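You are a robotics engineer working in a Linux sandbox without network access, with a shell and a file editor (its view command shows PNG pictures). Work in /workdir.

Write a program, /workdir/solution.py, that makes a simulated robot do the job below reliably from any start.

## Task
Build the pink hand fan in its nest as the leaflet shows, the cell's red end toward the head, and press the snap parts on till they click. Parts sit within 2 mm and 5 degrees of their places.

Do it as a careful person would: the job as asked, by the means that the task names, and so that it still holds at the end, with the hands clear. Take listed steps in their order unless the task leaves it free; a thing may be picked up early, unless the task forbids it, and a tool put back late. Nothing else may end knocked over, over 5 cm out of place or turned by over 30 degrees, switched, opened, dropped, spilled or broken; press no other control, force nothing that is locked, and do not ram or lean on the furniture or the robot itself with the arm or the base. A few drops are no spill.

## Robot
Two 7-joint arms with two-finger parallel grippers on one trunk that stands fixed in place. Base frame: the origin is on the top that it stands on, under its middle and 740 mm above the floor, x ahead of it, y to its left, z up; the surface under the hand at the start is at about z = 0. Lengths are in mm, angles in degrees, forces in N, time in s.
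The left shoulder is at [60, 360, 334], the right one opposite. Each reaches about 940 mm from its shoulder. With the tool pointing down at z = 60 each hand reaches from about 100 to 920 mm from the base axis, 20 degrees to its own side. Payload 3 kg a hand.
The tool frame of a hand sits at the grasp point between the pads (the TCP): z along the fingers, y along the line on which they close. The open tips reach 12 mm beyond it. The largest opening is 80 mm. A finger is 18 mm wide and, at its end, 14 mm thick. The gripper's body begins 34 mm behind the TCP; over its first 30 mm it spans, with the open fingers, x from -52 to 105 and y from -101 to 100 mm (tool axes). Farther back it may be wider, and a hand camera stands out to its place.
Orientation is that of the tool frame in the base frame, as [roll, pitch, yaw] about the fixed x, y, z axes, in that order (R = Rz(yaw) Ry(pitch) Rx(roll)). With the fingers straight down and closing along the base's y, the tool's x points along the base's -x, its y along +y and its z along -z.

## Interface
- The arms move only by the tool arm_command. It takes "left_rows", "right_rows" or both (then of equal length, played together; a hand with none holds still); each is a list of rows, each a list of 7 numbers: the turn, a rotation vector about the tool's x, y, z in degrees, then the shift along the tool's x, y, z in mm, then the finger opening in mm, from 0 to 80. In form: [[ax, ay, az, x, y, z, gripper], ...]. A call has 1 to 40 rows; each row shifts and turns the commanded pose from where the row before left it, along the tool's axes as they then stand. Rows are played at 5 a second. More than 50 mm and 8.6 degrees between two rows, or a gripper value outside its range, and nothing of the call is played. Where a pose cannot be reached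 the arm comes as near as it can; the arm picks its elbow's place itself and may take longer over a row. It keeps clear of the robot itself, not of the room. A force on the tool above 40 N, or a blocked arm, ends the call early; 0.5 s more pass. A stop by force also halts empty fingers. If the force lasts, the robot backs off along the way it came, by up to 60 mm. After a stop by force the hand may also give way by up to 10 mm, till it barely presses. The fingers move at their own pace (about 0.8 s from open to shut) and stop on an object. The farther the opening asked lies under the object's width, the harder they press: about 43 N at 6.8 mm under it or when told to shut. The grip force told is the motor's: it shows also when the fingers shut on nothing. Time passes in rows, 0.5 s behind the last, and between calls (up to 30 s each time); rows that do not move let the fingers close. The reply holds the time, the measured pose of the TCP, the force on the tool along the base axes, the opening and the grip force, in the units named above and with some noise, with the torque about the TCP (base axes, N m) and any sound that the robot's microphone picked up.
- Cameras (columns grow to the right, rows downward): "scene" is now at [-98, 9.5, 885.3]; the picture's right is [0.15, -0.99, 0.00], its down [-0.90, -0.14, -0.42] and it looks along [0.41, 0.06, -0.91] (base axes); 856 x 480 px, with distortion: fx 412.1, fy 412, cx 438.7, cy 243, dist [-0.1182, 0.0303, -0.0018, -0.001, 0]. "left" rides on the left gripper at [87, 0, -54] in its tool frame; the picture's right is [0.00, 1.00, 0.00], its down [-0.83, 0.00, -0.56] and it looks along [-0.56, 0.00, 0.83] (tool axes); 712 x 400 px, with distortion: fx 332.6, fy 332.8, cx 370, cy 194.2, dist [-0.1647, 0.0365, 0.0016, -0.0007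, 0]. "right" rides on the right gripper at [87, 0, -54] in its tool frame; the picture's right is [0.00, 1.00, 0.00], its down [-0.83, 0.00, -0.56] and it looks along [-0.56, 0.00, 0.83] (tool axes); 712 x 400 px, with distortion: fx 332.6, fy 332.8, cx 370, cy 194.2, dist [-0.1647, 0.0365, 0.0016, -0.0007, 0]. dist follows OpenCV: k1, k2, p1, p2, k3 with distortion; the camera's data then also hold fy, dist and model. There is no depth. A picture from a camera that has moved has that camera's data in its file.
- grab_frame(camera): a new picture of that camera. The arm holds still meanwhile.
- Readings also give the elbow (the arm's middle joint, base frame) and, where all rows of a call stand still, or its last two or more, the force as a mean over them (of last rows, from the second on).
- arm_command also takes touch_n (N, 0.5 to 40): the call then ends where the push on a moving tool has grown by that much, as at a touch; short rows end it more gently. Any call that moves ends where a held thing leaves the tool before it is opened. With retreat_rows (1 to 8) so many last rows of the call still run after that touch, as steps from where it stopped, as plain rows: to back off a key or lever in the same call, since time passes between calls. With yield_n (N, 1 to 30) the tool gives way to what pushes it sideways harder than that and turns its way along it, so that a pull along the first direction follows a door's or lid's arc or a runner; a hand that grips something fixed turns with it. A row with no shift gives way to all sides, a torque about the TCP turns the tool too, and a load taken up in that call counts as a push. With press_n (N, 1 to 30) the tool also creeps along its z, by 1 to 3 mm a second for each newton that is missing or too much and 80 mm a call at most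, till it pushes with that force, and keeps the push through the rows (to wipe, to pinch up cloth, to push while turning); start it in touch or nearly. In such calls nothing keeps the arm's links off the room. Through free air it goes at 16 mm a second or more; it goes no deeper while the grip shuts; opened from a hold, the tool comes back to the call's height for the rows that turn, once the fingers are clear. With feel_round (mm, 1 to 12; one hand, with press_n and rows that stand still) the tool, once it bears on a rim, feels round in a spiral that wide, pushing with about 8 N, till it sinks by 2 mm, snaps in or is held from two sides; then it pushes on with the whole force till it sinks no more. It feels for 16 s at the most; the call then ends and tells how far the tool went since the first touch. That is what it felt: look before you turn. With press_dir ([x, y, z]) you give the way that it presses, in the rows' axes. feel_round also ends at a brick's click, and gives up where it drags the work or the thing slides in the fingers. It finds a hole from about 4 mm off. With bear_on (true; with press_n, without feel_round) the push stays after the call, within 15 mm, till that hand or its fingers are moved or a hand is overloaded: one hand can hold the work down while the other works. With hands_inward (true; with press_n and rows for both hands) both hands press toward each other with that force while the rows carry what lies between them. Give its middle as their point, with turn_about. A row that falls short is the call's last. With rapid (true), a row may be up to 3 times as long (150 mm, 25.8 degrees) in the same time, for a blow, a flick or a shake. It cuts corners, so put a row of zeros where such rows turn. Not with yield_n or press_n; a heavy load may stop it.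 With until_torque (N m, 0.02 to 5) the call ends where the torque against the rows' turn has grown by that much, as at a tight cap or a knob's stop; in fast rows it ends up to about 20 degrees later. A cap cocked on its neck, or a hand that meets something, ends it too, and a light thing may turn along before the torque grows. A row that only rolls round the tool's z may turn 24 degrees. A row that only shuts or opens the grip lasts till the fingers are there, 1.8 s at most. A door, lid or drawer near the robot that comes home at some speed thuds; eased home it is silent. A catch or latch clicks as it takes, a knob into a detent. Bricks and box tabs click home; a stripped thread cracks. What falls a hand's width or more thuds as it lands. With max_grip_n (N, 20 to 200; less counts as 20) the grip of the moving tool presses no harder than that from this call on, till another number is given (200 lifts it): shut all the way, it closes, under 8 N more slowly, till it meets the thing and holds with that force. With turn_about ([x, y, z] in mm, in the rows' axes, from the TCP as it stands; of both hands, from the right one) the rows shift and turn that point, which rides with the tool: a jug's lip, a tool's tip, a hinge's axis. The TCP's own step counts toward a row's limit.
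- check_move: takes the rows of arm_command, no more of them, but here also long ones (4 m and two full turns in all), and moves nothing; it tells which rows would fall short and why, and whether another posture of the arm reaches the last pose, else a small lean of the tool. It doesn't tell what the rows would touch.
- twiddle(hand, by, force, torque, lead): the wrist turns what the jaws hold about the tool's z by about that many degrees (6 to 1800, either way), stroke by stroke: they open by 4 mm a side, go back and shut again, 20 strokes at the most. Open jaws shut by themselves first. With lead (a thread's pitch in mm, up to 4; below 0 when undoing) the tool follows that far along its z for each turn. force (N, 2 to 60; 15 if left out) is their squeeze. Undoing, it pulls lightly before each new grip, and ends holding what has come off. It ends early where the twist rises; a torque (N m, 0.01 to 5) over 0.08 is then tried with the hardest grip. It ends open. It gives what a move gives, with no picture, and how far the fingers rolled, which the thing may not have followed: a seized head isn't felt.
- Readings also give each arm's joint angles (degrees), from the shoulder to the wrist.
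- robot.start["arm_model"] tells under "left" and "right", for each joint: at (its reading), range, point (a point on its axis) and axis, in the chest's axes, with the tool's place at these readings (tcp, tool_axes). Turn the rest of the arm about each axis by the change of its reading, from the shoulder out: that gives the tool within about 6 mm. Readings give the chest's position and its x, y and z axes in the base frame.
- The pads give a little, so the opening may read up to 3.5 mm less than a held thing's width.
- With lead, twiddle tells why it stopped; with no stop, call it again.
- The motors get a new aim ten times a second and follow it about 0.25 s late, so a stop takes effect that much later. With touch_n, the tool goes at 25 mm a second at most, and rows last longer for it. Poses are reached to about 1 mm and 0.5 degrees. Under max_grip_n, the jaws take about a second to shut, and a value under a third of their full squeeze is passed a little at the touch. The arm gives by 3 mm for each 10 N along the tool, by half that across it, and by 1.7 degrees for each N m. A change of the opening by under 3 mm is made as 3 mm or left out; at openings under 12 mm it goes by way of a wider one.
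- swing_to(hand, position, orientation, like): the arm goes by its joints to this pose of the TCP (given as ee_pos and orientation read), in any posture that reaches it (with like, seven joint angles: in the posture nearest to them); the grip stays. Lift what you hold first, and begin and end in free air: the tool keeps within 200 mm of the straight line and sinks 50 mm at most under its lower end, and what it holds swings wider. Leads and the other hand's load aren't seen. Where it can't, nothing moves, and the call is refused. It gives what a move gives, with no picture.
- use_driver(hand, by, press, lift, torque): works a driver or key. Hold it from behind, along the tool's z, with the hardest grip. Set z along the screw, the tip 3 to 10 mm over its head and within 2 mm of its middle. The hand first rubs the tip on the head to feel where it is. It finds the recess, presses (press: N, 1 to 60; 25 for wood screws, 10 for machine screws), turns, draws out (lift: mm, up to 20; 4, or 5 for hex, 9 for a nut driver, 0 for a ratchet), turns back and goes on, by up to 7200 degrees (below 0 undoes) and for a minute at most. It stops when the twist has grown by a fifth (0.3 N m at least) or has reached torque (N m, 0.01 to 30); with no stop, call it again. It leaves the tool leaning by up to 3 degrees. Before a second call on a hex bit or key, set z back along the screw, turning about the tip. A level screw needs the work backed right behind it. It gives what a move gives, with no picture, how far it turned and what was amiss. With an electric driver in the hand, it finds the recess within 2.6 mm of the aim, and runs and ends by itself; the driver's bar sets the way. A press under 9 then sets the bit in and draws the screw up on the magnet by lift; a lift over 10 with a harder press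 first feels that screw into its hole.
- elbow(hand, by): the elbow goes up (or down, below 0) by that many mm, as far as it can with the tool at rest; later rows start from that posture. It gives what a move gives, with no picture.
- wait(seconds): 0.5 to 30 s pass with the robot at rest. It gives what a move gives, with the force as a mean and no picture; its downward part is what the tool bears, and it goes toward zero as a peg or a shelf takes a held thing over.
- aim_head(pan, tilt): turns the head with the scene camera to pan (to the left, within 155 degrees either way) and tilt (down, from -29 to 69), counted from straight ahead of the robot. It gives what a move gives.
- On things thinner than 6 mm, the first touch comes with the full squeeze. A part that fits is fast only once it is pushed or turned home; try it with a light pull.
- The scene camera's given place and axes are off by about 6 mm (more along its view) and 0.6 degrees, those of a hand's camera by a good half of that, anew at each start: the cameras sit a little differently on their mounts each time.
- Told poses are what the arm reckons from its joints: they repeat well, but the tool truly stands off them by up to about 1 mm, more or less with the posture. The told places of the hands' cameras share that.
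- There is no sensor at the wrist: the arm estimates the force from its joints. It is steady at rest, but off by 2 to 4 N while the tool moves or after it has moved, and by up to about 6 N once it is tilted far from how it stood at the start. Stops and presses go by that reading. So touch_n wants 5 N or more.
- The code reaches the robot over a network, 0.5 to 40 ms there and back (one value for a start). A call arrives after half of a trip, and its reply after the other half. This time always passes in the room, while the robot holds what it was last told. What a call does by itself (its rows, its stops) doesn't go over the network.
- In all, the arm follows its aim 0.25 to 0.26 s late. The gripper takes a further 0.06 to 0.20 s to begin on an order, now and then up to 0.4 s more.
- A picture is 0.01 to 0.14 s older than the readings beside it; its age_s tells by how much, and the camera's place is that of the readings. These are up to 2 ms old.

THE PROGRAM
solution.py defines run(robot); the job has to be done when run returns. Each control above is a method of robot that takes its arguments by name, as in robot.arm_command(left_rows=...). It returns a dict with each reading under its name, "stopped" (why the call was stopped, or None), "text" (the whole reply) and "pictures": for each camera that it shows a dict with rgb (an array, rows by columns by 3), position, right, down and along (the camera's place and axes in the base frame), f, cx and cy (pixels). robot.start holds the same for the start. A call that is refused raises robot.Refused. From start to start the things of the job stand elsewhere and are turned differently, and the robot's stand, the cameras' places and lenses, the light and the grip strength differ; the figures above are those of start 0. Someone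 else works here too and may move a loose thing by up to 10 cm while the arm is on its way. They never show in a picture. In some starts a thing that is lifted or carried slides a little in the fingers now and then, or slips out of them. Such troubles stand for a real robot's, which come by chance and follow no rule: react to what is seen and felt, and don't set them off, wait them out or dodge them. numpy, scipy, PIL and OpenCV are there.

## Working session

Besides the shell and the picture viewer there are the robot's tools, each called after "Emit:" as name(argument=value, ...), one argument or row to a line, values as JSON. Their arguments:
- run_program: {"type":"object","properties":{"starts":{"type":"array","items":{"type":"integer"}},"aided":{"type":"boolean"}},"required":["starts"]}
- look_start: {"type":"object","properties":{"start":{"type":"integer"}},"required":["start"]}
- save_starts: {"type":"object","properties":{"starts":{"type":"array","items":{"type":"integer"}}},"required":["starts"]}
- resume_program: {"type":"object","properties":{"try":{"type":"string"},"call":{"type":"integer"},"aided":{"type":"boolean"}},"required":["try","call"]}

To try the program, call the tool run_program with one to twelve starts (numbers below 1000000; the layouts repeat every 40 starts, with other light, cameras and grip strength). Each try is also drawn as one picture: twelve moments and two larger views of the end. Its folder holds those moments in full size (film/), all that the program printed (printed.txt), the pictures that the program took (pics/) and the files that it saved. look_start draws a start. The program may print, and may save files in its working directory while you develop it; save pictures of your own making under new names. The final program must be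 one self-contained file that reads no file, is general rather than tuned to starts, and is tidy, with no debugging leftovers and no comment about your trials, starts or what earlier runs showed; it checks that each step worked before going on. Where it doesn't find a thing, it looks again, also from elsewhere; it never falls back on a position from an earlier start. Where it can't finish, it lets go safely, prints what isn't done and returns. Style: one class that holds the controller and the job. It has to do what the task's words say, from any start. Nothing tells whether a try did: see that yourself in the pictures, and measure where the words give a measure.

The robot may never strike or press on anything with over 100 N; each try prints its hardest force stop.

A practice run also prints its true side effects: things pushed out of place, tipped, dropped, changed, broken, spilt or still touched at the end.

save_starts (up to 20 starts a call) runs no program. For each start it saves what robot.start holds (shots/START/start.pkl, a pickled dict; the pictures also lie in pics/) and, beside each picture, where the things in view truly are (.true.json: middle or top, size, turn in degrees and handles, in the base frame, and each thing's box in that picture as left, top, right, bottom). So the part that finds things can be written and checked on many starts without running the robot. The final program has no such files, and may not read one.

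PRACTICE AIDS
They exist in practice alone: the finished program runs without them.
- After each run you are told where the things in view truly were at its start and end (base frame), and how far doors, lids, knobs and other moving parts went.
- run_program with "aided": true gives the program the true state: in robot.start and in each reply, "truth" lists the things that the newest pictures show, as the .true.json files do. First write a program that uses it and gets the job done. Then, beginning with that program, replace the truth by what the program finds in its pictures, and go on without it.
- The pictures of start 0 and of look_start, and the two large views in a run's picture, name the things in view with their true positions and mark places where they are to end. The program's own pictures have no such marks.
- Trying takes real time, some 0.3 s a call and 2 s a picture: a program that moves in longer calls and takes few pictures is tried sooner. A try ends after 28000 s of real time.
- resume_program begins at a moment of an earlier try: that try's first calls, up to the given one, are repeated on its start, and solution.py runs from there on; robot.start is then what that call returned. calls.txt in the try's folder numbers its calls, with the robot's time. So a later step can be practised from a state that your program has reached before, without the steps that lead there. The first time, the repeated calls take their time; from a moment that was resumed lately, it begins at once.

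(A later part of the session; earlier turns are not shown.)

Emit:
run_program(
  starts=[38],
  aided=true,
)

```text
start 38: the program ran to its end; ended at 301 s after 171 calls; force stops 0; side effects: none; picture: runs/010_start38/film.png
truly, at the start (base frame, mm): fan back shell middle [355.0, 163.0, 10.0], turned 103.0 degrees; small fan motor middle [203.0, -200.0, 13.0], turned 156.0 degrees; switch board middle [264.0, -143.0, 10.0], turned -100.0 degrees; motor clamp ring middle [260.0, -328.0, 5.0], turned -120.0 degrees; six-bladed rotor middle [368.0, -355.0, 7.0], turned 131.0 degrees; front guard middle [486.0, 397.0, 16.0], turned 175.0 degrees; guard badge middle [177.0, 103.0, 5.0], turned -90.0 degrees; rechargeable cell middle [411.0, -108.0, 9.0], turned 64.0 degrees; handle shell middle [281.0, 334.0, 9.0], turned 7.0 degrees; push button middle [476.0, -184.0, 5.0], turned 92.0 degrees; hand fan leaflet middle [620.0, 22.0, 133.0], turned -90.0 degrees; cell rest middle [339.0, -146.0, 9.0], turned -74.0 degrees; unfinished fan middle [381.0, -463.0, 34.0], turned -93.0 degrees
truly, at the end (base frame, mm): fan back shell middle [353.0, 30.0, 20.0], turned -90.0 degrees; small fan motor middle [413.0, 30.0, 25.0], turned -173.0 degrees; switch board middle [264.0, -143.0, 10.0], turned -100.0 degrees; motor clamp ring middle [311.0, -314.0, 5.0], turned -118.0 degrees; six-bladed rotor middle [368.0, -355.0, 7.0], turned 131.0 degrees; front guard middle [486.0, 397.0, 16.0], turned 175.0 degrees; guard badge middle [177.0, 103.0, 5.0], turned -90.0 degrees; rechargeable cell middle [411.0, -108.0, 9.0], turned 64.0 degrees; handle shell middle [281.0, 334.0, 9.0], turned 7.0 degrees; push button middle [476.0, -184.0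, 5.0], turned 92.0 degrees
31, 29]) 0.1
 fit cell [ 411.63 -108.05   -0.01] -25 tilt 0 0.81 87
 grip cell ('left', 45, 'aside', 27, -25, 0, [54, 30, -1, 119, 1, 31, 27]) 0.1
 grip switch board ('left', 137, 'aside', 28, -13, 10, [68, 29, 1, 121, -10, 39, 63]) 0.5
 fit switch board [ 270.   -143.66   -0.  ] -10 tilt 0 0.93 63
 grip switch board ('left', 124, 'aside', 28, -10, 10, [69, 29, 0, 120, -8, 39, 65]) 0.3
===== back shell 51 89.2
 grip back shell ('left', 70, 'direct', 50.3, -168, 0, [34, 8, 0, 163, 0, 10, -135]) 0.2
 fit back shell [297.4  150.07   0.  ] -167 tilt 0 0.56 68
 grip back shell ('left', 39, 'direct', 50.3, -167, 0, [34, 8, -1, 162, 1, 10, -135]) 0.2
 take True 61 33.3 34.4
 held [-0.02 -0.03  0.5  -0.   -0.2   0.09] 1.0 28
 station [ 0.24 -0.09  0.26  0.  ]
 lower 2.4 [0.07 0.46] [ 1.7 -0.8  2.1] 68
 press False 4 [-0.23 -0.04  2.42] [0.2 1.1 8.1]
 insert True ([355.0, 30.0, 24.0], [10.0, 37.0], -90.0, 2)
===== motor 76 123.6
 grip motor ('left', 20, 'direct', 40, -30, 0, [76, 30, -1, 121, 1, 30, 45]) 9.7
 fit motor [ 204.5  -199.62   -0.  ] 0 tilt 0 0.86 79
 grip motor ('left', 14, 'direct', 40, -30, 0, [76, 30, -1, 121, 1, 30, 45]) 5.0
 take True 86 22.7 34.9
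 held [-0.95 -0.09  0.06 -0.01 -3.8  -0.  ] 0.68 15
 station [ 0.31 -0.03  0.03  0.  ]
 lower -0.6 [ 0.63 -0.63] [ 0.7 -0.2  7.6] 93
 press False 2 [-0.17 -0.33 -0.73] [-0.7 -0.1  4.6]
 insert True ([413.0, 30.0, 25.0], [13.0, 38.0], -173.0, 0)
===== clamp ring 99 164.4
 grip clamp ring ('left', 26, 'direct', 50, -45, 0, [73, 50, 1, 84, -1, 46, 29]) 9.9
 fit clamp ring [ 261.53 -327.59   -0.  ] 0 tilt 0 0.57 46
 grip clamp ring ('left', 26, 'direct', 50, -45, 0, [73, 50, 1, 84, -1, 46, 29]) 10.0
 take False 110 49.8 0.1
 grip clamp ring ('left', 30, 'direct', 50, -30, 0, [75, 50, -1, 84, 1, 46, 43]) 8.4
 fit clamp ring [ 312.59 -314.29   -0.  ] 0 tilt 0 0.7 37
 grip clamp ring ('left', 26, 'direct', 50, -30, 0, [70, 50, -1, 83, 1, 47, 39]) 4.9
 fit clamp ring [ 312.74 -314.45   -0.01] 0 tilt 0 0.49 39
 fit clamp ring [ 312.74 -314.45   -0.01] 0 tilt 0 0.49 39
 search clamp ring
survey 121 guard(488,396) rotor(368,-354) badge(178,104) shell(282,334) rest(340,-146) button(476,-184) cell(414,-110) board(270,-144)
  swing right [202. 180. 294.] [ 79.   4.  -4. 119.   0.  57.  75.] [-12.   0.  12.  -0.  -1.   0.   1.] None
 search -> False
Stopped: the clamp ring was not found or can't be reached. Not fitted: clamp ring, rotor, front guard, badge, cell, switch board, handle shell, push button.
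real 262 cpu 77
```

```bash
cd /workdir; ls dev dev/src runs; wc -l dev/src/*
```

```text
dev:
backcams.pkl
base.py
build.py
e1.py
e2.py
e3.py
e4.py
edge.py
f_nest.py
f_parts.py
f_parts2.py
f_parts3.py
fx37.pkl
hooks.py
kin.py
lib.py
nest37.pkl
nests.pkl
src
t.py
t1.py
t2.py
t3.py
t_edge.py
t_nest.py
t_spot.py
tools.py
truth.py
vt.py
x1.py

dev/src:
00_head.py
10_geom.py
20_arm.py
30_edges.py
40_parts.py
50_maps.py
60_class.py
70_calib.py
80_job.py

runs:
003_start0
004_start0
005_start37
006_start37
007_start37
008_start38
009_start38
010_start38
   15 dev/src/00_head.py
   72 dev/src/10_geom.py
  121 dev/src/20_arm.py
  165 dev/src/30_edges.py
  109 dev/src/40_parts.py
  117 dev/src/50_maps.py
  204 dev/src/60_class.py
  172 dev/src/70_calib.py
  283 dev/src/80_job.py
 1258 total
```

```bash
cd /workdir; cat dev/src/00_head.py dev/src/10_geom.py dev/src/20_arm.py dev/src/30_edges.py
```

```text
"""Builds the pink hand fan in its nest.

Lengths are in mm, angles in degrees, forces in N. A pose is a 4 x 4 matrix.
"""
from types import SimpleNamespace

import cv2
import numpy as np
from numpy.linalg import inv, norm
from scipy.ndimage import gaussian_filter1d
from scipy.sparse.csgraph import dijkstra
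from scipy.spatial import ConvexHull
from scipy.spatial.distance import cdist
from scipy.spatial.transform import Rotation


# ---------------------------------------------------------------- geometry

def spin(axis, angle):
    """Rotation matrices about the x (0), y (1) or z (2) axis for an array of angles."""
    angle = np.radians(angle)
    i, j = (axis + 1) % 3, (axis + 2) % 3
    matrix = np.zeros(np.shape(angle) + (3, 3))
    matrix[..., axis, axis] = 1
    matrix[..., i, i] = matrix[..., j, j] = np.cos(angle)
    matrix[..., j, i] = np.sin(angle)
    matrix[..., i, j] = -np.sin(angle)
    return matrix


def pose_of(position, rotation):
    pose = np.eye(4)
    pose[:3, :3], pose[:3, 3] = rotation, position
    return pose


def shift(x=0.0, y=0.0, z=0.0, yaw=0.0):
    return pose_of((x, y, z), spin(2, yaw))


def turn(axis, angle):
    return pose_of((0, 0, 0), spin(axis, angle))


def nudge(six):
    """The pose for a shift and a rotation vector."""
    return pose_of(six[:3], cv2.Rodrigues(np.radians(six[3:6]))[0])


def turn_vector(pose):
    return Rotation.from_matrix(pose[:3, :3]).as_rotvec(degrees=True)


def placed(pose, points):
    return np.asarray(points, float) @ pose[:3, :3].T + pose[:3, 3]


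def yaw_of(pose):
    return np.degrees(np.arctan2(pose[1, 0], pose[0, 0]))


def tilt_of(pose):
    return np.degrees(np.arccos(np.clip(pose[2, 2], -1, 1)))


def wrapped(angle, period=360):
    return (angle + period / 2) % period - period / 2


def unit(vectors):
    return vectors / norm(vectors, axis=-1, keepdims=True)


def circle(radius, x=0.0, y=0.0):
    angles = np.linspace(0, 2 * np.pi, max(16, int(12 + 1.5 * radius)), endpoint=False)
    return np.c_[x + radius * np.cos(angles), y + radius * np.sin(angles)]


def oblong(x0, x1, y0, y1):
    return np.array([[x0, y0], [x1, y0], [x1, y1], [x0, y1]], float)


def sector(inner, outer, start, end):
    angles = np.radians(np.linspace(start, end, 9))
    arc = np.c_[np.cos(angles), np.sin(angles)]
    return np.r_[outer * arc, inner * arc[::-1]]


# ---------------------------------------------------------------- the arms

SIDES = ("left", "right")
SHOULDER = {"left": np.array([60.0, 360, 334]), "right": np.array([60.0, -360, 334])}
SENSE = {"left": np.array([-1.0, 1, -1, 1, -1, 1, -1]), "right": np.ones(7)}
LINKS = np.array([[0, 0, 0], [0, 0, 0], [82.5, 0, 316], [-82.5, 0, 384], [0, 0, 0], [-88, 0, 0], [0, 0, 207]])
LOWEST = np.array([-164.0, -99, -164, 6, -164, -33, -209])
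HIGHEST = np.array([164.0, 99, 164, 174, 164, 179, 119])
PARKED = np.array([0.0, -35, 0, 100, 0, 115, 0])
DOWN = turn(1, 180)         # fingers down, hand camera on the side of -x
TIP = 12.2                  # from the TCP to the fingertips
EYE = np.array([87.0, 0, -54])
GAZE = np.array([-0.562, 0, 0.827])


def link_frames(side, joints):
    """Origin and axes of the seven links and of the tool, for an array of postures."""
    joints = np.asarray(joints, float) * SENSE[side]
    origin, axes, frames = SHOULDER[side] + 0 * joints[..., :3], np.eye(3), []
    for i, link in enumerate(LINKS):
        axes = axes @ spin(2 - i % 2, joints[..., i])
        frames.append((origin, axes))
        origin = origin + axes @ link
    return frames + [(origin, axes)]


def tool_at(side, joints):
    return pose_of(*link_frames(side, joints)[7])


def postures(side, pose, margin=4.0):
    """All postures that reach a pose, found in closed form for a row of angles of the last joint."""
    q7 = np.arange(LOWEST[6], HIGHEST[6], 2.0) * SENSE[side][6]
    hand = pose[:3, :3] @ spin(2, -q7)
    wrist = pose[:3, 3] - LINKS[6, 2] * pose[:3, 2] - LINKS[5, 0] * hand[:, :, 0]
    back = np.einsum("nji,nj->ni", hand, SHOULDER[side] - wrist)
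    upper, lower = norm(LINKS[2]), norm(LINKS[3])
    crook = np.arcsin(LINKS[2, 0] / upper) - np.arcsin(LINKS[3, 0] / lower)
    found = []
    with np.errstate(invalid="ignore"):
        q4 = np.degrees(np.arccos(((back ** 2).sum(1) - upper ** 2 - lower ** 2) / (2 * upper * lower)) + crook)
        span = -(spin(1, -q4) @ LINKS[2] + LINKS[3])
        roll = np.degrees(np.arcsin(-back[:, 1] / span[:, 0]))
    for q5 in (roll, wrapped(180 - roll)):
        q6 = np.arctan2(span[:, 0] * np.cos(np.radians(q5)), span[:, 2]) - np.arctan2(back[:, 0], back[:, 2])
        q6 = wrapped(np.degrees(q6) - 90) + 90
        arm = hand @ spin(1, -q6) @ spin(2, -q5) @ spin(1, -q4)
        for sign in (1, -1):
            q1 = np.arctan2(sign * arm[:, 1, 2], sign * arm[:, 0, 2])
            q2 = sign * np.arccos(np.clip(arm[:, 2, 2], -1, 1))
            q3 = np.arctan2(sign * arm[:, 2, 1], -sign * arm[:, 2, 0])
            found.append(np.c_[np.degrees(np.c_[q1, q2, q3]), q4, q5, q6, q7] * SENSE[side])
    found = np.concatenate(found)
    return found[((found > LOWEST + margin) & (found < HIGHEST - margin)).all(1)]


def strain(joints):
    """How awkward postures are: near a limit, with the elbow swung aside or with the wrist turned over."""
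    room = np.minimum(joints - LOWEST, HIGHEST - joints)
    swivel = np.abs(joints[..., 2]) * (0.3 + np.abs(joints[..., 1]) / 60)
    return 4 * np.clip(12 - room, 0, None).sum(-1) + swivel + 0.5 * np.abs(joints[..., 4])


def balls(xs, ys, zs, radius):
    return np.array([[x, y, z, radius] for x in xs for y in ys for z in zs], float)


def finger_balls(opening):
    """The fingers as balls (x, y, z, radius) in the tool frame."""
    half = opening / 2
    one = np.r_[balls((-6, 0, 6), (half + 3, half + 11), (TIP - 3, 0), 3), balls((-4, 4), (half + 17,), (-14,), 7),
                balls((-4, 4), (half + 30,), (-30,), 9)]
    return np.r_[one, one * (1, -1, 1, 1)]


HAND_BALLS = np.r_[balls((-14, 14), np.linspace(-90, 90, 11), (-45,), 11), balls((0,), np.linspace(-72, 72, 7), (-72,), 31),
                   balls((-36, 40, 64), (0,), (-54, -80), 20), balls((88,), (-14, 14), (-54, -72), 21),
                   balls((0,), (0,), (-125, -165, -205, -245), 52)]


def arm_balls(side, joints, in_tool):
    """The arm from the elbow on, and the given balls of the tool frame, for an array of postures."""
    frames = link_frames(side, joints)
    elbow, wrist, (tcp, axes) = frames[3][0], frames[5][0], frames[7]
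    across = 45 * frames[4][1][..., 1]
    links = [elbow + share * (wrist - elbow) for share in np.linspace(0, 1, 7)] + [wrist + across, wrist - across]
    centres = np.concatenate([np.stack(links, -2), tcp[..., None, :] + in_tool[:, :3] @ axes.swapaxes(-1, -2)], -2)
    return centres, np.r_[85, np.full(8, 65), in_tool[:, 3]]


def clearance(centres, radii, bodies):
    """The gap from each ball to the nearest of some convex bodies, up to 40 mm."""
    gap = np.full(centres.shape[:-1], 40.0)
    reach = np.broadcast_to(radii, gap.shape)
    for body in bodies:
        near = centres[..., 2] - reach < body.corners[:, 2].max() + 40
        distance = (centres[near] @ body.planes[:, :3].T + body.planes[:, 3]).max(1)
        gap[near] = np.minimum(gap[near], distance - reach[near])
    return gap


def way_stations(side, start, goal):
    """Postures through which an arm may go from one to another: raised ones on the way, and drawn-in ones."""
    stations, ends = [], [tool_at(side, start)[:3, 3], tool_at(side, goal)[:3, 3]]
    for share in (0, 0.25, 0.5, 0.75, 1):
        between = start + share * (goal - start)
        for rise in (0, 40, 100, 220):
            position = ends[0] + share * (ends[1] - ends[0]) + (0, 0, rise)
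            found = postures(side, pose_of(position, tool_at(side, between)[:3, :3]))
            if len(found):
                stations.append(found[np.abs(found - between).sum(1).argmin()])
    shapes = [PARKED, PARKED + (0, 0, 0, 25, 0, -35, 0)]
    for radius, height in ((330, 130), (360, 240), (400, 380), (520, 150), (520, 380)):
        found = postures(side, shift(*SHOULDER[side][:2]) @ shift(radius, 0, height) @ DOWN)
        shapes.append(found[strain(found).argmin()])
    for shape in shapes:
        for q1 in (start[0] + start[2], goal[0] + goal[2], (start[0] + start[2] + goal[0] + goal[2]) / 2, 0):
            stations += [np.r_[np.clip(q1, -150, 150), shape[1:6], q7] for q7 in (start[6], goal[6])]
    return np.array(stations)


# ---------------------------------------------------------------- edge models

# Weights of red, green and blue under which a thing stands out from what lies round it.
TINTS = {"pink": (1, -1, 0), "light": (0.4, 0.3, 0.3), "dark": (-0.3, -0.4, -0.3), "yellow": (0.6, 0.4, -1),
         "blue": (-0.3, -0.7, 1), "red": (1, -0.7, -0.3), "green": (0, 1, -1.2), "black": (0.5, -1, 0),
         "pale": (1, 0, 0)}


def prism(outline, bottom, top, tint=None, shown="top bottom sides", pose=np.eye(4)):
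    """A convex body with points on its edges, each with the edge's direction and its two face normals.

    shown names the edges to look for; "crease" adds the top rim where both of its faces are in view.
    """
    up, edges = np.array([0, 0, 1.0]), []
    steps = np.c_[np.roll(outline, -1, 0) - outline, np.zeros(len(outline))]
    normals = np.cross(unit(steps), up)
    for i, (corner, step) in enumerate(zip(np.c_[outline, np.zeros(len(outline))], steps)):
        count = max(1, round(norm(step) / min(5, 1 + norm(step) / 8)))
        for point in corner + step * (np.arange(count)[:, None] + 0.5) / count:
            if "top" in shown:
                edges.append([point + top * up, unit(step), normals[i], up])
            if "bottom" in shown:
                edges.append([point + bottom * up, unit(step), normals[i], -up])
        if "sides" in shown:
            count = int(np.clip((top - bottom) / 3, 1, 16))
            edges += [[corner + up * (bottom + (top - bottom) * (k + 0.5) / count), up, normals[i], normals[i - 1]]
                      for k in range(count)]
    edges = np.array(edges).reshape(-1, 4, 3)
    corners = np.array([[*corner, z] for z in (bottom, top) for corner in outline])
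    body = SimpleNamespace(edges=edges, corners=corners, planes=hull_planes(corners), tint=tint,
                           crease=("crease" in shown) & (edges[:, 3, 2] == 1))
    return posed(pose, [body])[0]


def hull_planes(corners):
    return np.unique(ConvexHull(corners).equations.round(5), axis=0)


def solid(corners):
    """A convex body without edges to look for."""
    return SimpleNamespace(edges=np.zeros((0, 4, 3)), corners=corners, planes=hull_planes(corners), tint=None,
                           crease=np.zeros(0, bool))


def posed(pose, model):
    """The bodies of a model, moved by a pose."""
    moved = []
    for body in model:
        edges = body.edges @ pose[:3, :3].T
        edges[:, 0] += pose[:3, 3]
        moved.append(SimpleNamespace(edges=edges, corners=placed(pose, body.corners), planes=body.planes @ inv(pose),
                                     tint=body.tint, crease=body.crease))
    return moved


def entry(planes, rays):
    """Where rays from the origin enter a convex body, in their own lengths; infinite where they miss it."""
    slope = rays @ planes[:, :3].T
    depth = -planes[:, 3] / np.where(np.abs(slope) < 1e-9, 1e-9, slope)
    first, last = np.where(slope < 0, depth, 0).max(1), np.where(slope >= 0, depth, np.inf).min(1)
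    return np.where(first < last, first, np.inf)


def finger_bodies(opening):
    """The fingers, a little enlarged, in the tool frame."""
    profile = ((10.5, -5, 13.5), (10.5, 16, 13.5), (10.5, -5, -12), (14, 42, -40), (14, 8, -40))
    return [solid(np.array([[side * x, sign * (opening / 2 + y), z] for side in (1, -1) for x, y, z in profile]))
            for sign in (1, -1)]


def project(view, points):
    """Pixels of points that are given in the camera's frame."""
    x, y = points[..., 0] / points[..., 2], points[..., 1] / points[..., 2]
    k1, k2, p1, p2 = view.dist[:4]
    r2 = x * x + y * y
    radial = 1 + k1 * r2 + k2 * r2 * r2
    bent = [x * radial + 2 * p1 * x * y + p2 * (r2 + 2 * x * x), y * radial + 2 * p2 * x * y + p1 * (r2 + 2 * y * y)]
    return np.stack(bent, -1) * view.focal + view.centre


def in_sight(view, points, border=4):
    """Which points, given in the camera's frame, fall into the picture."""
    ahead = points[..., 2] > 0.5 * norm(points, axis=-1)
    pixels = project(view, np.where(ahead[..., None], points, (0, 0, 1)))
    return ahead & (pixels > border).all(-1) & (pixels < np.array(view.rgb.shape[1::-1]) - 1 - border).all(-1)


def visible_edges(view, model):
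    """Points, directions, outward normals and tints of the edges that a model in the camera's frame shows."""
    found = []
    for body in (body for body in model if body.tint):
        point, along, first, second = body.edges.transpose(1, 0, 2)
        sees_first, sees_second = (first * point).sum(1) < 0, (second * point).sum(1) < 0
        crease = body.crease & sees_first & sees_second
        keep = ((sees_first != sees_second) | crease) & in_sight(view, point)
        point, along, crease = point[keep], along[keep], crease[keep]
        outward = unit(np.cross(point, along))
        outward *= np.sign((outward * (first[keep] + second[keep] * ~crease[:, None])).sum(1))[:, None]
        keep = np.ones(len(point), bool)
        for other in model + view.covers:
            if other is not body and len(point):
                outside = entry(other.planes, point + 0.8 * outward)
                keep &= (outside > 0.995) & (entry(other.planes, point - 0.8 * outward) > 0.995)
                if other.tint == body.tint:
                    keep &= crease | np.isinf(outside)
        tints = np.where(crease[:, None], TINTS["light"], TINTS[body.tint])
        found.append(np.stack([point, along, outward, tints], 1)[keep])
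    return np.concatenate(found).transpose(1, 0, 2)


def find_edges(view, model, pose, reach):
    """Looks across each edge of a model, up to reach pixels either way, for the step that the picture shows."""
    point, along, outward, tints = visible_edges(view, posed(pose, model))
    pixel = project(view, point)
    tangent = unit(project(view, point + 0.1 * along) - pixel)
    normal = tangent[:, ::-1] * (1, -1)
    normal *= np.sign(((project(view, point + 0.1 * outward) - pixel) * normal).sum(1))[:, None]
    offsets = np.arange(-reach - 2, reach + 2.1, 0.5)
    line = pixel[:, None] + normal[:, None] * offsets[:, None]
    profile = np.zeros(line.shape[:2])
    for aside in (-1.5, 0, 1.5) if len(point) else ():
        spots = (line + aside * tangent[:, None]).astype(np.float32)
        colours = cv2.remap(view.rgb, spots, None, cv2.INTER_LINEAR, borderMode=cv2.BORDER_REPLICATE)
        profile += (colours * tints[:, None]).sum(2) / 3
    drop = -2 * gaussian_filter1d(profile, 1.6, order=1, axis=1)
    peak = (drop[:, 1:-1] >= drop[:, :-2]) & (drop[:, 1:-1] >= drop[:, 2:])
    merit = np.where(peak, drop[:, 1:-1] * np.exp(-0.5 * (offsets[1:-1] / reach) ** 2), 0)
    best = merit.argmax(1) + 1
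    before, top, after = (drop[np.arange(len(best)), best + k] for k in (-1, 0, 1))
    offset = offsets[best] + 0.25 * np.clip((before - after) / np.minimum(before - 2 * top + after, -1e-6), -1, 1)
    weight = np.clip(top / 6, 0, 1) * (top > 1.5) * (merit.max(1) > 0)
    return placed(inv(pose), point), pixel + normal * offset[:, None], normal, weight


def fit_edges(views, model, poses_for, spread, reaches):
    """Fits the numbers, each expected within its spread of 0, from which poses_for gives the model in each camera.

    Returns them with the share of the model's visible edge points that the pictures bear out, and their count.
    """
    spread, numbers = np.asarray(spread, float), np.zeros(len(spread))

    def misses(values):
        return np.concatenate([((project(view, placed(pose, point)) - pixel) * normal).sum(1) for view, pose,
                               (point, pixel, normal, _) in zip(views, poses_for(values * spread), edges)])

    for reach in reaches:
        edges = [find_edges(view, model, pose, reach) for view, pose in zip(views, poses_for(numbers * spread))]
        strength, miss = np.concatenate([edge[3] for edge in edges]), misses(numbers)
        slopes = np.array([(misses(numbers + step) - miss) / 1e-3 for step in 1e-3 * np.eye(len(spread))]).T
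        change = np.zeros(len(spread))
        for scale in reach * np.array([1, 0.5, 0.25, 0.17, 0.17, 0.17]):
            weighted = slopes.T * strength ** 2 / (scale ** 2 + (miss + slopes @ change) ** 2)
            change = -np.linalg.solve(weighted @ slopes + np.eye(len(spread)), weighted @ miss + numbers)
        numbers = numbers + change
    agree = (np.abs(misses(numbers)) < 0.8) & (strength > 0.3)
    return numbers * spread, agree.sum() / max(len(agree), 1), agree.sum()


def fit_pose(views, model, pose, spread, reaches=(8, 5, 3, 2.5)):
    """Refines the pose of a model; spread is its doubt along and about the model's x, y and z."""
    cameras = [inv(view.pose) @ pose for view in views]
    six, share, count = fit_edges(views, model, lambda six: [camera @ nudge(six) for camera in cameras], spread, reaches)
    return SimpleNamespace(pose=pose @ nudge(six), share=share, count=count)
```

```bash
cd /workdir; cat dev/src/40_parts.py dev/src/50_maps.py
```

```text
# ---------------------------------------------------------------- the nest and the parts

PLATE = 10.0        # top of the nest's plate
NEST = [prism(oblong(-188, 68, -68, 68), 0, PLATE, "pale", "top"),
        prism(oblong(-177, -168.6, -12, 12), PLATE, 17, "dark", "top bottom"),
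        *(prism(oblong(-158, -140, y, y + 9.3), PLATE, 17, "dark", "top bottom") for y in (17.7, -27)),
        *(prism(sector(48.7, 57, a - 20, a + 20), PLATE, 17, "dark", "top bottom") for a in (0, 115, -115)),
        *(prism(circle(4, x, y), PLATE, 11, "dark", "top bottom") for x in (-178, 58) for y in (58, -58))]
BLADE = np.array([(11.3, -6.3), (24.6, -11), (35.8, -10.4), (39.3, -4.4), (40.7, 8.9), (36.5, 13.6), (12, 2.9)])
ROUND = "top bottom sides crease"

# Each model has its origin at its underside and, where it has a direction, +x toward the fan's head.
MODELS = {
    "back shell": [prism(circle(48.2), 0, 14, "pink"), prism(circle(46), 14, 20, "pink", "top"),
                   prism(oblong(-168.3, -44, -17.15, 17.15), 0, 9.8, "pink", "top bottom")],
    "motor": [prism(circle(12), 0, 13, "pale", ""), prism(circle(11.5), 13, 14, "pale", "top"),
              prism(circle(10), 14, 14.02, "dark", "top"), prism(circle(7), 14.02, 14.04, "light", "top"),
              prism(circle(4), 14.04, 17, "yellow"), prism(circle(1.5), 17, 25, "light", "sides")],
    "clamp ring": [prism(circle(17), 0, 10, "black")],
    "rotor": [prism(circle(12.5), 0, 14, "yellow", "top crease"),
              *(prism(BLADE, -0.5, 0.5, "yellow", "top bottom", shift(z=3.9, yaw=a) @ turn(0, 16.5))
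                for a in range(0, 360, 60))],
    "front guard": [prism(circle(48.2), 0, 23, "light", ROUND), prism(circle(14), 24, 32, "pale", "top crease")],
    "badge": [prism(circle(17.8), 0, 10, "yellow", "top crease")],
    "cell": [prism(circle(9), -32.5, 22.5, "blue", pose=shift(z=9) @ turn(1, 90)),
             prism(circle(9), 22.5, 32.5, "red", pose=shift(z=9) @ turn(1, 90))],
    "switch board": [prism(oblong(-20, 12, -12, 12), 0, 1.6, "green", "top bottom"),
                     prism(oblong(-6, 6, -6, 6), 1.6, 9.1, "black"), prism(circle(3), 9.1, 19, "light", "top sides"),
                     prism(oblong(-18, -12.4, -3, 3), 1.6, 2.6, "black", "top bottom")],
    "handle shell": [prism(oblong(-59.5, 59.5, -17, 17), 0, 17, "pink"), prism(circle(4, 40.5), 17, 17.02, "dark", "top")],
    "push button": [prism(circle(7.5), 0, 8.7, "light", ROUND)],
}



def patch(colours, outline, bottom, top):
    return colours, np.array([[*corner, z] for z in (bottom, top) for corner in outline])


# What each thing looks like: patches of colour, painted in turn. A patch without a colour may have any.
LOOKS = {
    "nest": [patch("white grey black pink gold brass", oblong(-188, 68, -68, 68), 0, PLATE)],
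    "cell rest": [patch("grey white", oblong(-50, 50, -45, 45), 0, 5)],
    "back shell": [patch("pink red", oblong(-168, -44, -17, 17), 0, 11), patch("pink", circle(48), 0, 18),
                   patch("pink grey black", circle(41), 17, 18)],
    "motor": [patch("", circle(12), 0, 14), patch("grey black brass white", circle(11.5), 13, 14),
              patch("grey black brass", circle(10), 13, 14), patch("", circle(7), 14, 15),
              patch("brass gold yellow", circle(4), 14, 17)],
    "clamp ring": [patch("black", circle(17), 0, 10), patch("mat black", circle(9), 9, 10)],
    "rotor": [("yellow gold brass", body.corners) for body in MODELS["rotor"]],
    "front guard": [patch("white grey", circle(48), 0, 23), patch("white grey black", circle(44), 22, 23),
                    patch("white", circle(14), 24, 32)],
    "badge": [patch("", circle(18), 0, 10), patch("gold brass", circle(17.5), 9, 10)],
    "cell": [("blue", MODELS["cell"][0].corners), ("red pink", MODELS["cell"][1].corners)],
    "switch board": [patch("green", oblong(-20, 12, -12, 12), 0, 1.6), patch("black green grey", oblong(-6, 6, -6, 6), 2, 9),
                     patch("white grey", circle(2.5), 10, 19)],
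    "handle shell": [patch("pink", oblong(-59.5, 59.5, -17, 17), 0, 17)],
    "push button": [patch("white grey", circle(7.5), 0, 9), patch("white", circle(6), 8, 9)],
}
# After what turn a thing looks the same again, and in what steps it is sought.
TURNS = {"nest": (360, 10), "cell rest": (180, 10), "back shell": (360, 8), "rotor": (60, 10), "cell": (360, 15),
         "switch board": (360, 20), "handle shell": (180, 10)}


def tent(margin):
    """The leaflet, with its origin under the middle of its lower edge."""
    return np.array([[x, y, z] for y in (-210 - margin, 210 + margin)
                     for x, z in ((-margin, 0), (193, 0), (92 - margin, 266 + margin), (104, 266 + margin))], float)


LOOKS["leaflet"] = [("", tent(0)), (" ".join(("white", "grey", "black", "pink", "gold", "brass", "yellow")),
                                    np.array([[x, y, z] for y in (-210, 210) for x, z in ((0, 0), (14, 40))], float))]
CELL_REST = [prism(oblong(-50, 50, -45, 45), 0, 5, "pale", "top"), prism(oblong(-45, 45, -30, 30), 5, 18)]
ROBOT_BODY = [prism(circle(54), 0, 47), prism(oblong(-30, 68, -29, 29), 47, 93),
              prism(circle(21), 0, 860, pose=shift(z=60) @ turn(1, -6.5)),
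              *(body for y in (360, -360) for body in (prism(circle(80, 58, y), 0, 410),
                                                       prism(oblong(-100, 100, y - 92, y + 92), 0, 30),
                                                       prism(oblong(-100, 60, y - 70, y + 70), 0, 140)))]


def part(seat, width, tips, least, grips=(0,), turns=(0,), snaps=False, thumb=(0, 0), rides=False):
    """How a part is handled.

    seat: x and z of its place in the back shell. turns: the yaws at which it may go there.
    width: between the pads. tips: height of the fingertips on it. grips: where along its x it may be held.
    thumb: height of its top and the opening of the fingers that press on it.
    least: the lowest colour score worth a closer look. rides: whether it is apt to lie on other things.
    """
    return SimpleNamespace(seat=shift(seat[0], 0, seat[1]), width=width, tips=tips, least=least, grips=grips,
                           turns=turns, round=len(turns) > 1, snaps=snaps, thumb=thumb, rides=rides)


ANY = range(0, 360, 30)
# In the order of the leaflet.
PARTS = {
    "back shell": part((0, 0), 34.3, 1.5, 0.4, grips=(-66, -90, -115)),
    "motor": part((0, 3), 24, 6.8, 0.5, turns=ANY),
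    "clamp ring": part((0, 9), 34, 1.5, 0.52, turns=ANY, snaps=True, thumb=(10, 14)),
    "rotor": part((0, 20), 25, 8.3, 0.55, turns=range(0, 360, 60), snaps=True, thumb=(14, 0)),
    "front guard": part((0, 14), 28, 24.8, 0.53, turns=ANY, snaps=True, thumb=(32, 0)),
    "badge": part((0, 38), 36, 2, 0.68, turns=ANY, snaps=True, thumb=(10, 0)),
    "cell": part((-125.5, 4), 18, 6.5, 0.42, grips=(0, 14, -14), thumb=(18, 0), rides=True),
    "switch board": part((-68, 14), 12, 3, 0.3, rides=True),
    "handle shell": part((-108.5, 10), 34, 4, 0.55, grips=(0, 25, -25), snaps=True, thumb=(17, 0)),
    "push button": part((-68, 28), 15, 2, 0.5, turns=(0, 180), snaps=True, thumb=(9, 0)),
}
MODELS["cell rest"] = CELL_REST
HOVER = 50.0        # how far above a grip or a seat the hand stops to look

# ---------------------------------------------------------------- maps of the table

CELL = 2.0                              # side of a map cell
MAP_CORNER = np.array([-160.0, -800.0])
MAP_SHAPE = (500, 940)                  # cells along x and along y
CLUTTER = 70.0                          # how tall anything is taken to be that is neither bare mat nor a known thing
# Colours under light in which the nest's plate is 200, 200, 200.
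PALETTE = {"mat": [(30, 92, 94), (18, 55, 56)], "green": [(36, 85, 48)], "pink": [(205, 155, 183), (140, 96, 118)],
           "yellow": [(220, 190, 60)], "gold": [(225, 188, 110)], "brass": [(135, 120, 90)], "white": [(205, 208, 218)],
           "grey": [(118, 124, 136)], "black": [(52, 60, 65), (24, 27, 29)], "blue": [(55, 95, 190)], "red": [(200, 55, 55)]}


def map_cells(points):
    cells = np.clip(((points[..., :2] - MAP_CORNER) / CELL).round().astype(int), 0, np.array(MAP_SHAPE) - 1)
    return cells[..., 0], cells[..., 1]


def map_points(height):
    cells = np.indices(MAP_SHAPE).transpose(1, 2, 0)
    return np.dstack([MAP_CORNER + CELL * cells, np.full(MAP_SHAPE, height)])


def fill(canvas, corners, value):
    """Paints the convex hull of some corners, given as columns and rows."""
    hull = cv2.convexHull((np.asarray(corners) * 16).round().astype(np.int32))
    cv2.fillConvexPoly(canvas, hull, value, cv2.LINE_8, 4)


def top_view(view, points):
    """The colours that a view shows at some points, and which of them it sees."""
    free = np.ones(view.rgb.shape[:2], np.uint8)
    for body in view.covers:
        fill(free, project(view, body.corners), 0)
    points = placed(inv(view.pose), points)
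    seen = in_sight(view, points, 1)
    pixels = project(view, np.where(seen[..., None], points, (0, 0, 1))).astype(np.float32)
    return cv2.remap(view.rgb, pixels, None, cv2.INTER_LINEAR), seen & (cv2.remap(free, pixels, None, 0) > 0)


def is_mat(colours):
    red, green, blue = np.moveaxis(colours, -1, 0)
    return (red < 0.68 * green) & (blue > 0.66 * green) & (blue < 1.2 * green)


def colour_shares(colours):
    """For each colour of the palette, how well each pixel goes with it."""
    def features(rgb):
        red, green, blue = np.moveaxis(np.log(np.asarray(rgb, np.float32) + 10), -1, 0)
        return np.stack([red - green, blue - green, 0.35 * green], -1)

    pixels = features(colours)
    likes = [sum(np.exp(-((pixels - shade) ** 2).sum(-1) / 0.03) for shade in features(shades)) + 1e-12
             for shades in PALETTE.values()]
    return dict(zip(PALETTE, likes / np.sum(likes, 0)))


def stencils(look, pose, camera, half):
    """Masks, by colour, of a thing as a camera sees it against the table, and a mask of its surroundings."""
    labels, names = np.zeros((4 * half + 2, 4 * half + 2), np.uint8), [None]
    for colours, corners in look:
        points = placed(pose, corners)
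        points = camera + (points - camera) * ((camera[2] - pose[2, 3]) / (camera[2] - points[:, 2:]))
        names += [colours] * (colours not in names)
        fill(labels, (points - pose[:3, 3])[:, 1::-1] * 2 / CELL + 2 * half + 0.5, names.index(colours))
    away = cv2.distanceTransform((labels == 0).astype(np.uint8), cv2.DIST_L2, 3) * CELL / 2
    masks = [(name, labels == i) for i, name in enumerate(names) if name] + [(None, (away > 3) & (away < 10))]
    return [(name, cv2.resize(mask.astype(np.float32), None, fx=0.5, fy=0.5, interpolation=cv2.INTER_AREA))
            for name, mask in masks if mask.any()]


def match(view, look, near, radius, yaws, count=1):
    """The best scores and poses for a thing's colours within a square round a point."""
    reach = max(norm(corners[:, :2], axis=1).max() + 1.5 * corners[:, 2].max() for _, corners in look)
    half, span = int((1.15 * reach + 12) / CELL), int(radius / CELL)
    offsets = CELL * (np.indices((2 * (span + half) + 1,) * 2).transpose(1, 2, 0) - span - half)
    colours, seen = top_view(view, near + np.dstack([offsets, 0 * offsets[..., 0]]))
    shares = colour_shares(colours)
    maps = {name: sum(shares[colour] for colour in name.split()) for name, _ in look if name}
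    main = next(iter(maps))
    other = (0.4 if {"grey", "black"} & set(main.split()) else 0.85) * (1 - maps[main])
    maps[None] = np.maximum(shares["mat"] + 0.7 * shares["green"], other)
    maps = {name: np.where(seen, values, 0.25).astype(np.float32) for name, values in maps.items()}
    scores = []
    for yaw in yaws:
        masks = stencils(look, shift(*near, yaw), view.pose[:3, 3], half)
        agree = [cv2.matchTemplate(maps[name], mask / mask.sum(), cv2.TM_CCORR) for name, mask in masks]
        weights = [mask.sum() ** 0.3 for _, mask in masks[:-1]]
        scores.append(np.exp(np.average(np.log(np.maximum(agree[:-1], 0.02)), 0, weights)) * agree[-1])
    best, found = np.max(scores, 0), []
    for _ in range(count):
        row, column = np.unravel_index(best.argmax(), best.shape)
        yaw = yaws[np.argmax([score[row, column] for score in scores])]
        found.append((best[row, column], shift(*near + CELL * np.array([row - span, column - span, 0]), yaw)))
        cv2.circle(best, (int(column), int(row)), int(max(20, 0.6 * reach) / CELL), 0, -1)
    return found


def spot(view, name, near, radius, count=3):
    """Likely places of a thing in a view, best first, each as a score and a pose."""
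    period, step = TURNS.get(name, (1, 1))
    found = []
    for _, pose in match(view, LOOKS[name], np.asarray(near, float), radius, np.arange(0, period, step), count):
        yaws = yaw_of(pose) + (step * np.arange(-2, 3) / 3 if period > 1 else np.zeros(1))
        found += match(view, LOOKS[name], pose[:3, 3], 16, yaws)
    return sorted(found, key=lambda item: -item[0])


def silhouette(view, bodies, margin):
    """The map cells that some bodies hide from a view, with a margin round them."""
    hidden, camera = np.zeros(MAP_SHAPE, np.uint8), view.pose[:3, 3]
    for body in bodies:
        shadow = camera + (body.corners - camera) * (camera[2] / np.maximum(camera[2] - body.corners[:, 2:], 20))
        fill(hidden, (np.r_[shadow, body.corners][:, :2] - MAP_CORNER)[:, ::-1] / CELL, 1)
    return cv2.dilate(hidden, cv2.getStructuringElement(cv2.MORPH_ELLIPSE, (2 * int(margin / CELL) + 1,) * 2)) > 0
```

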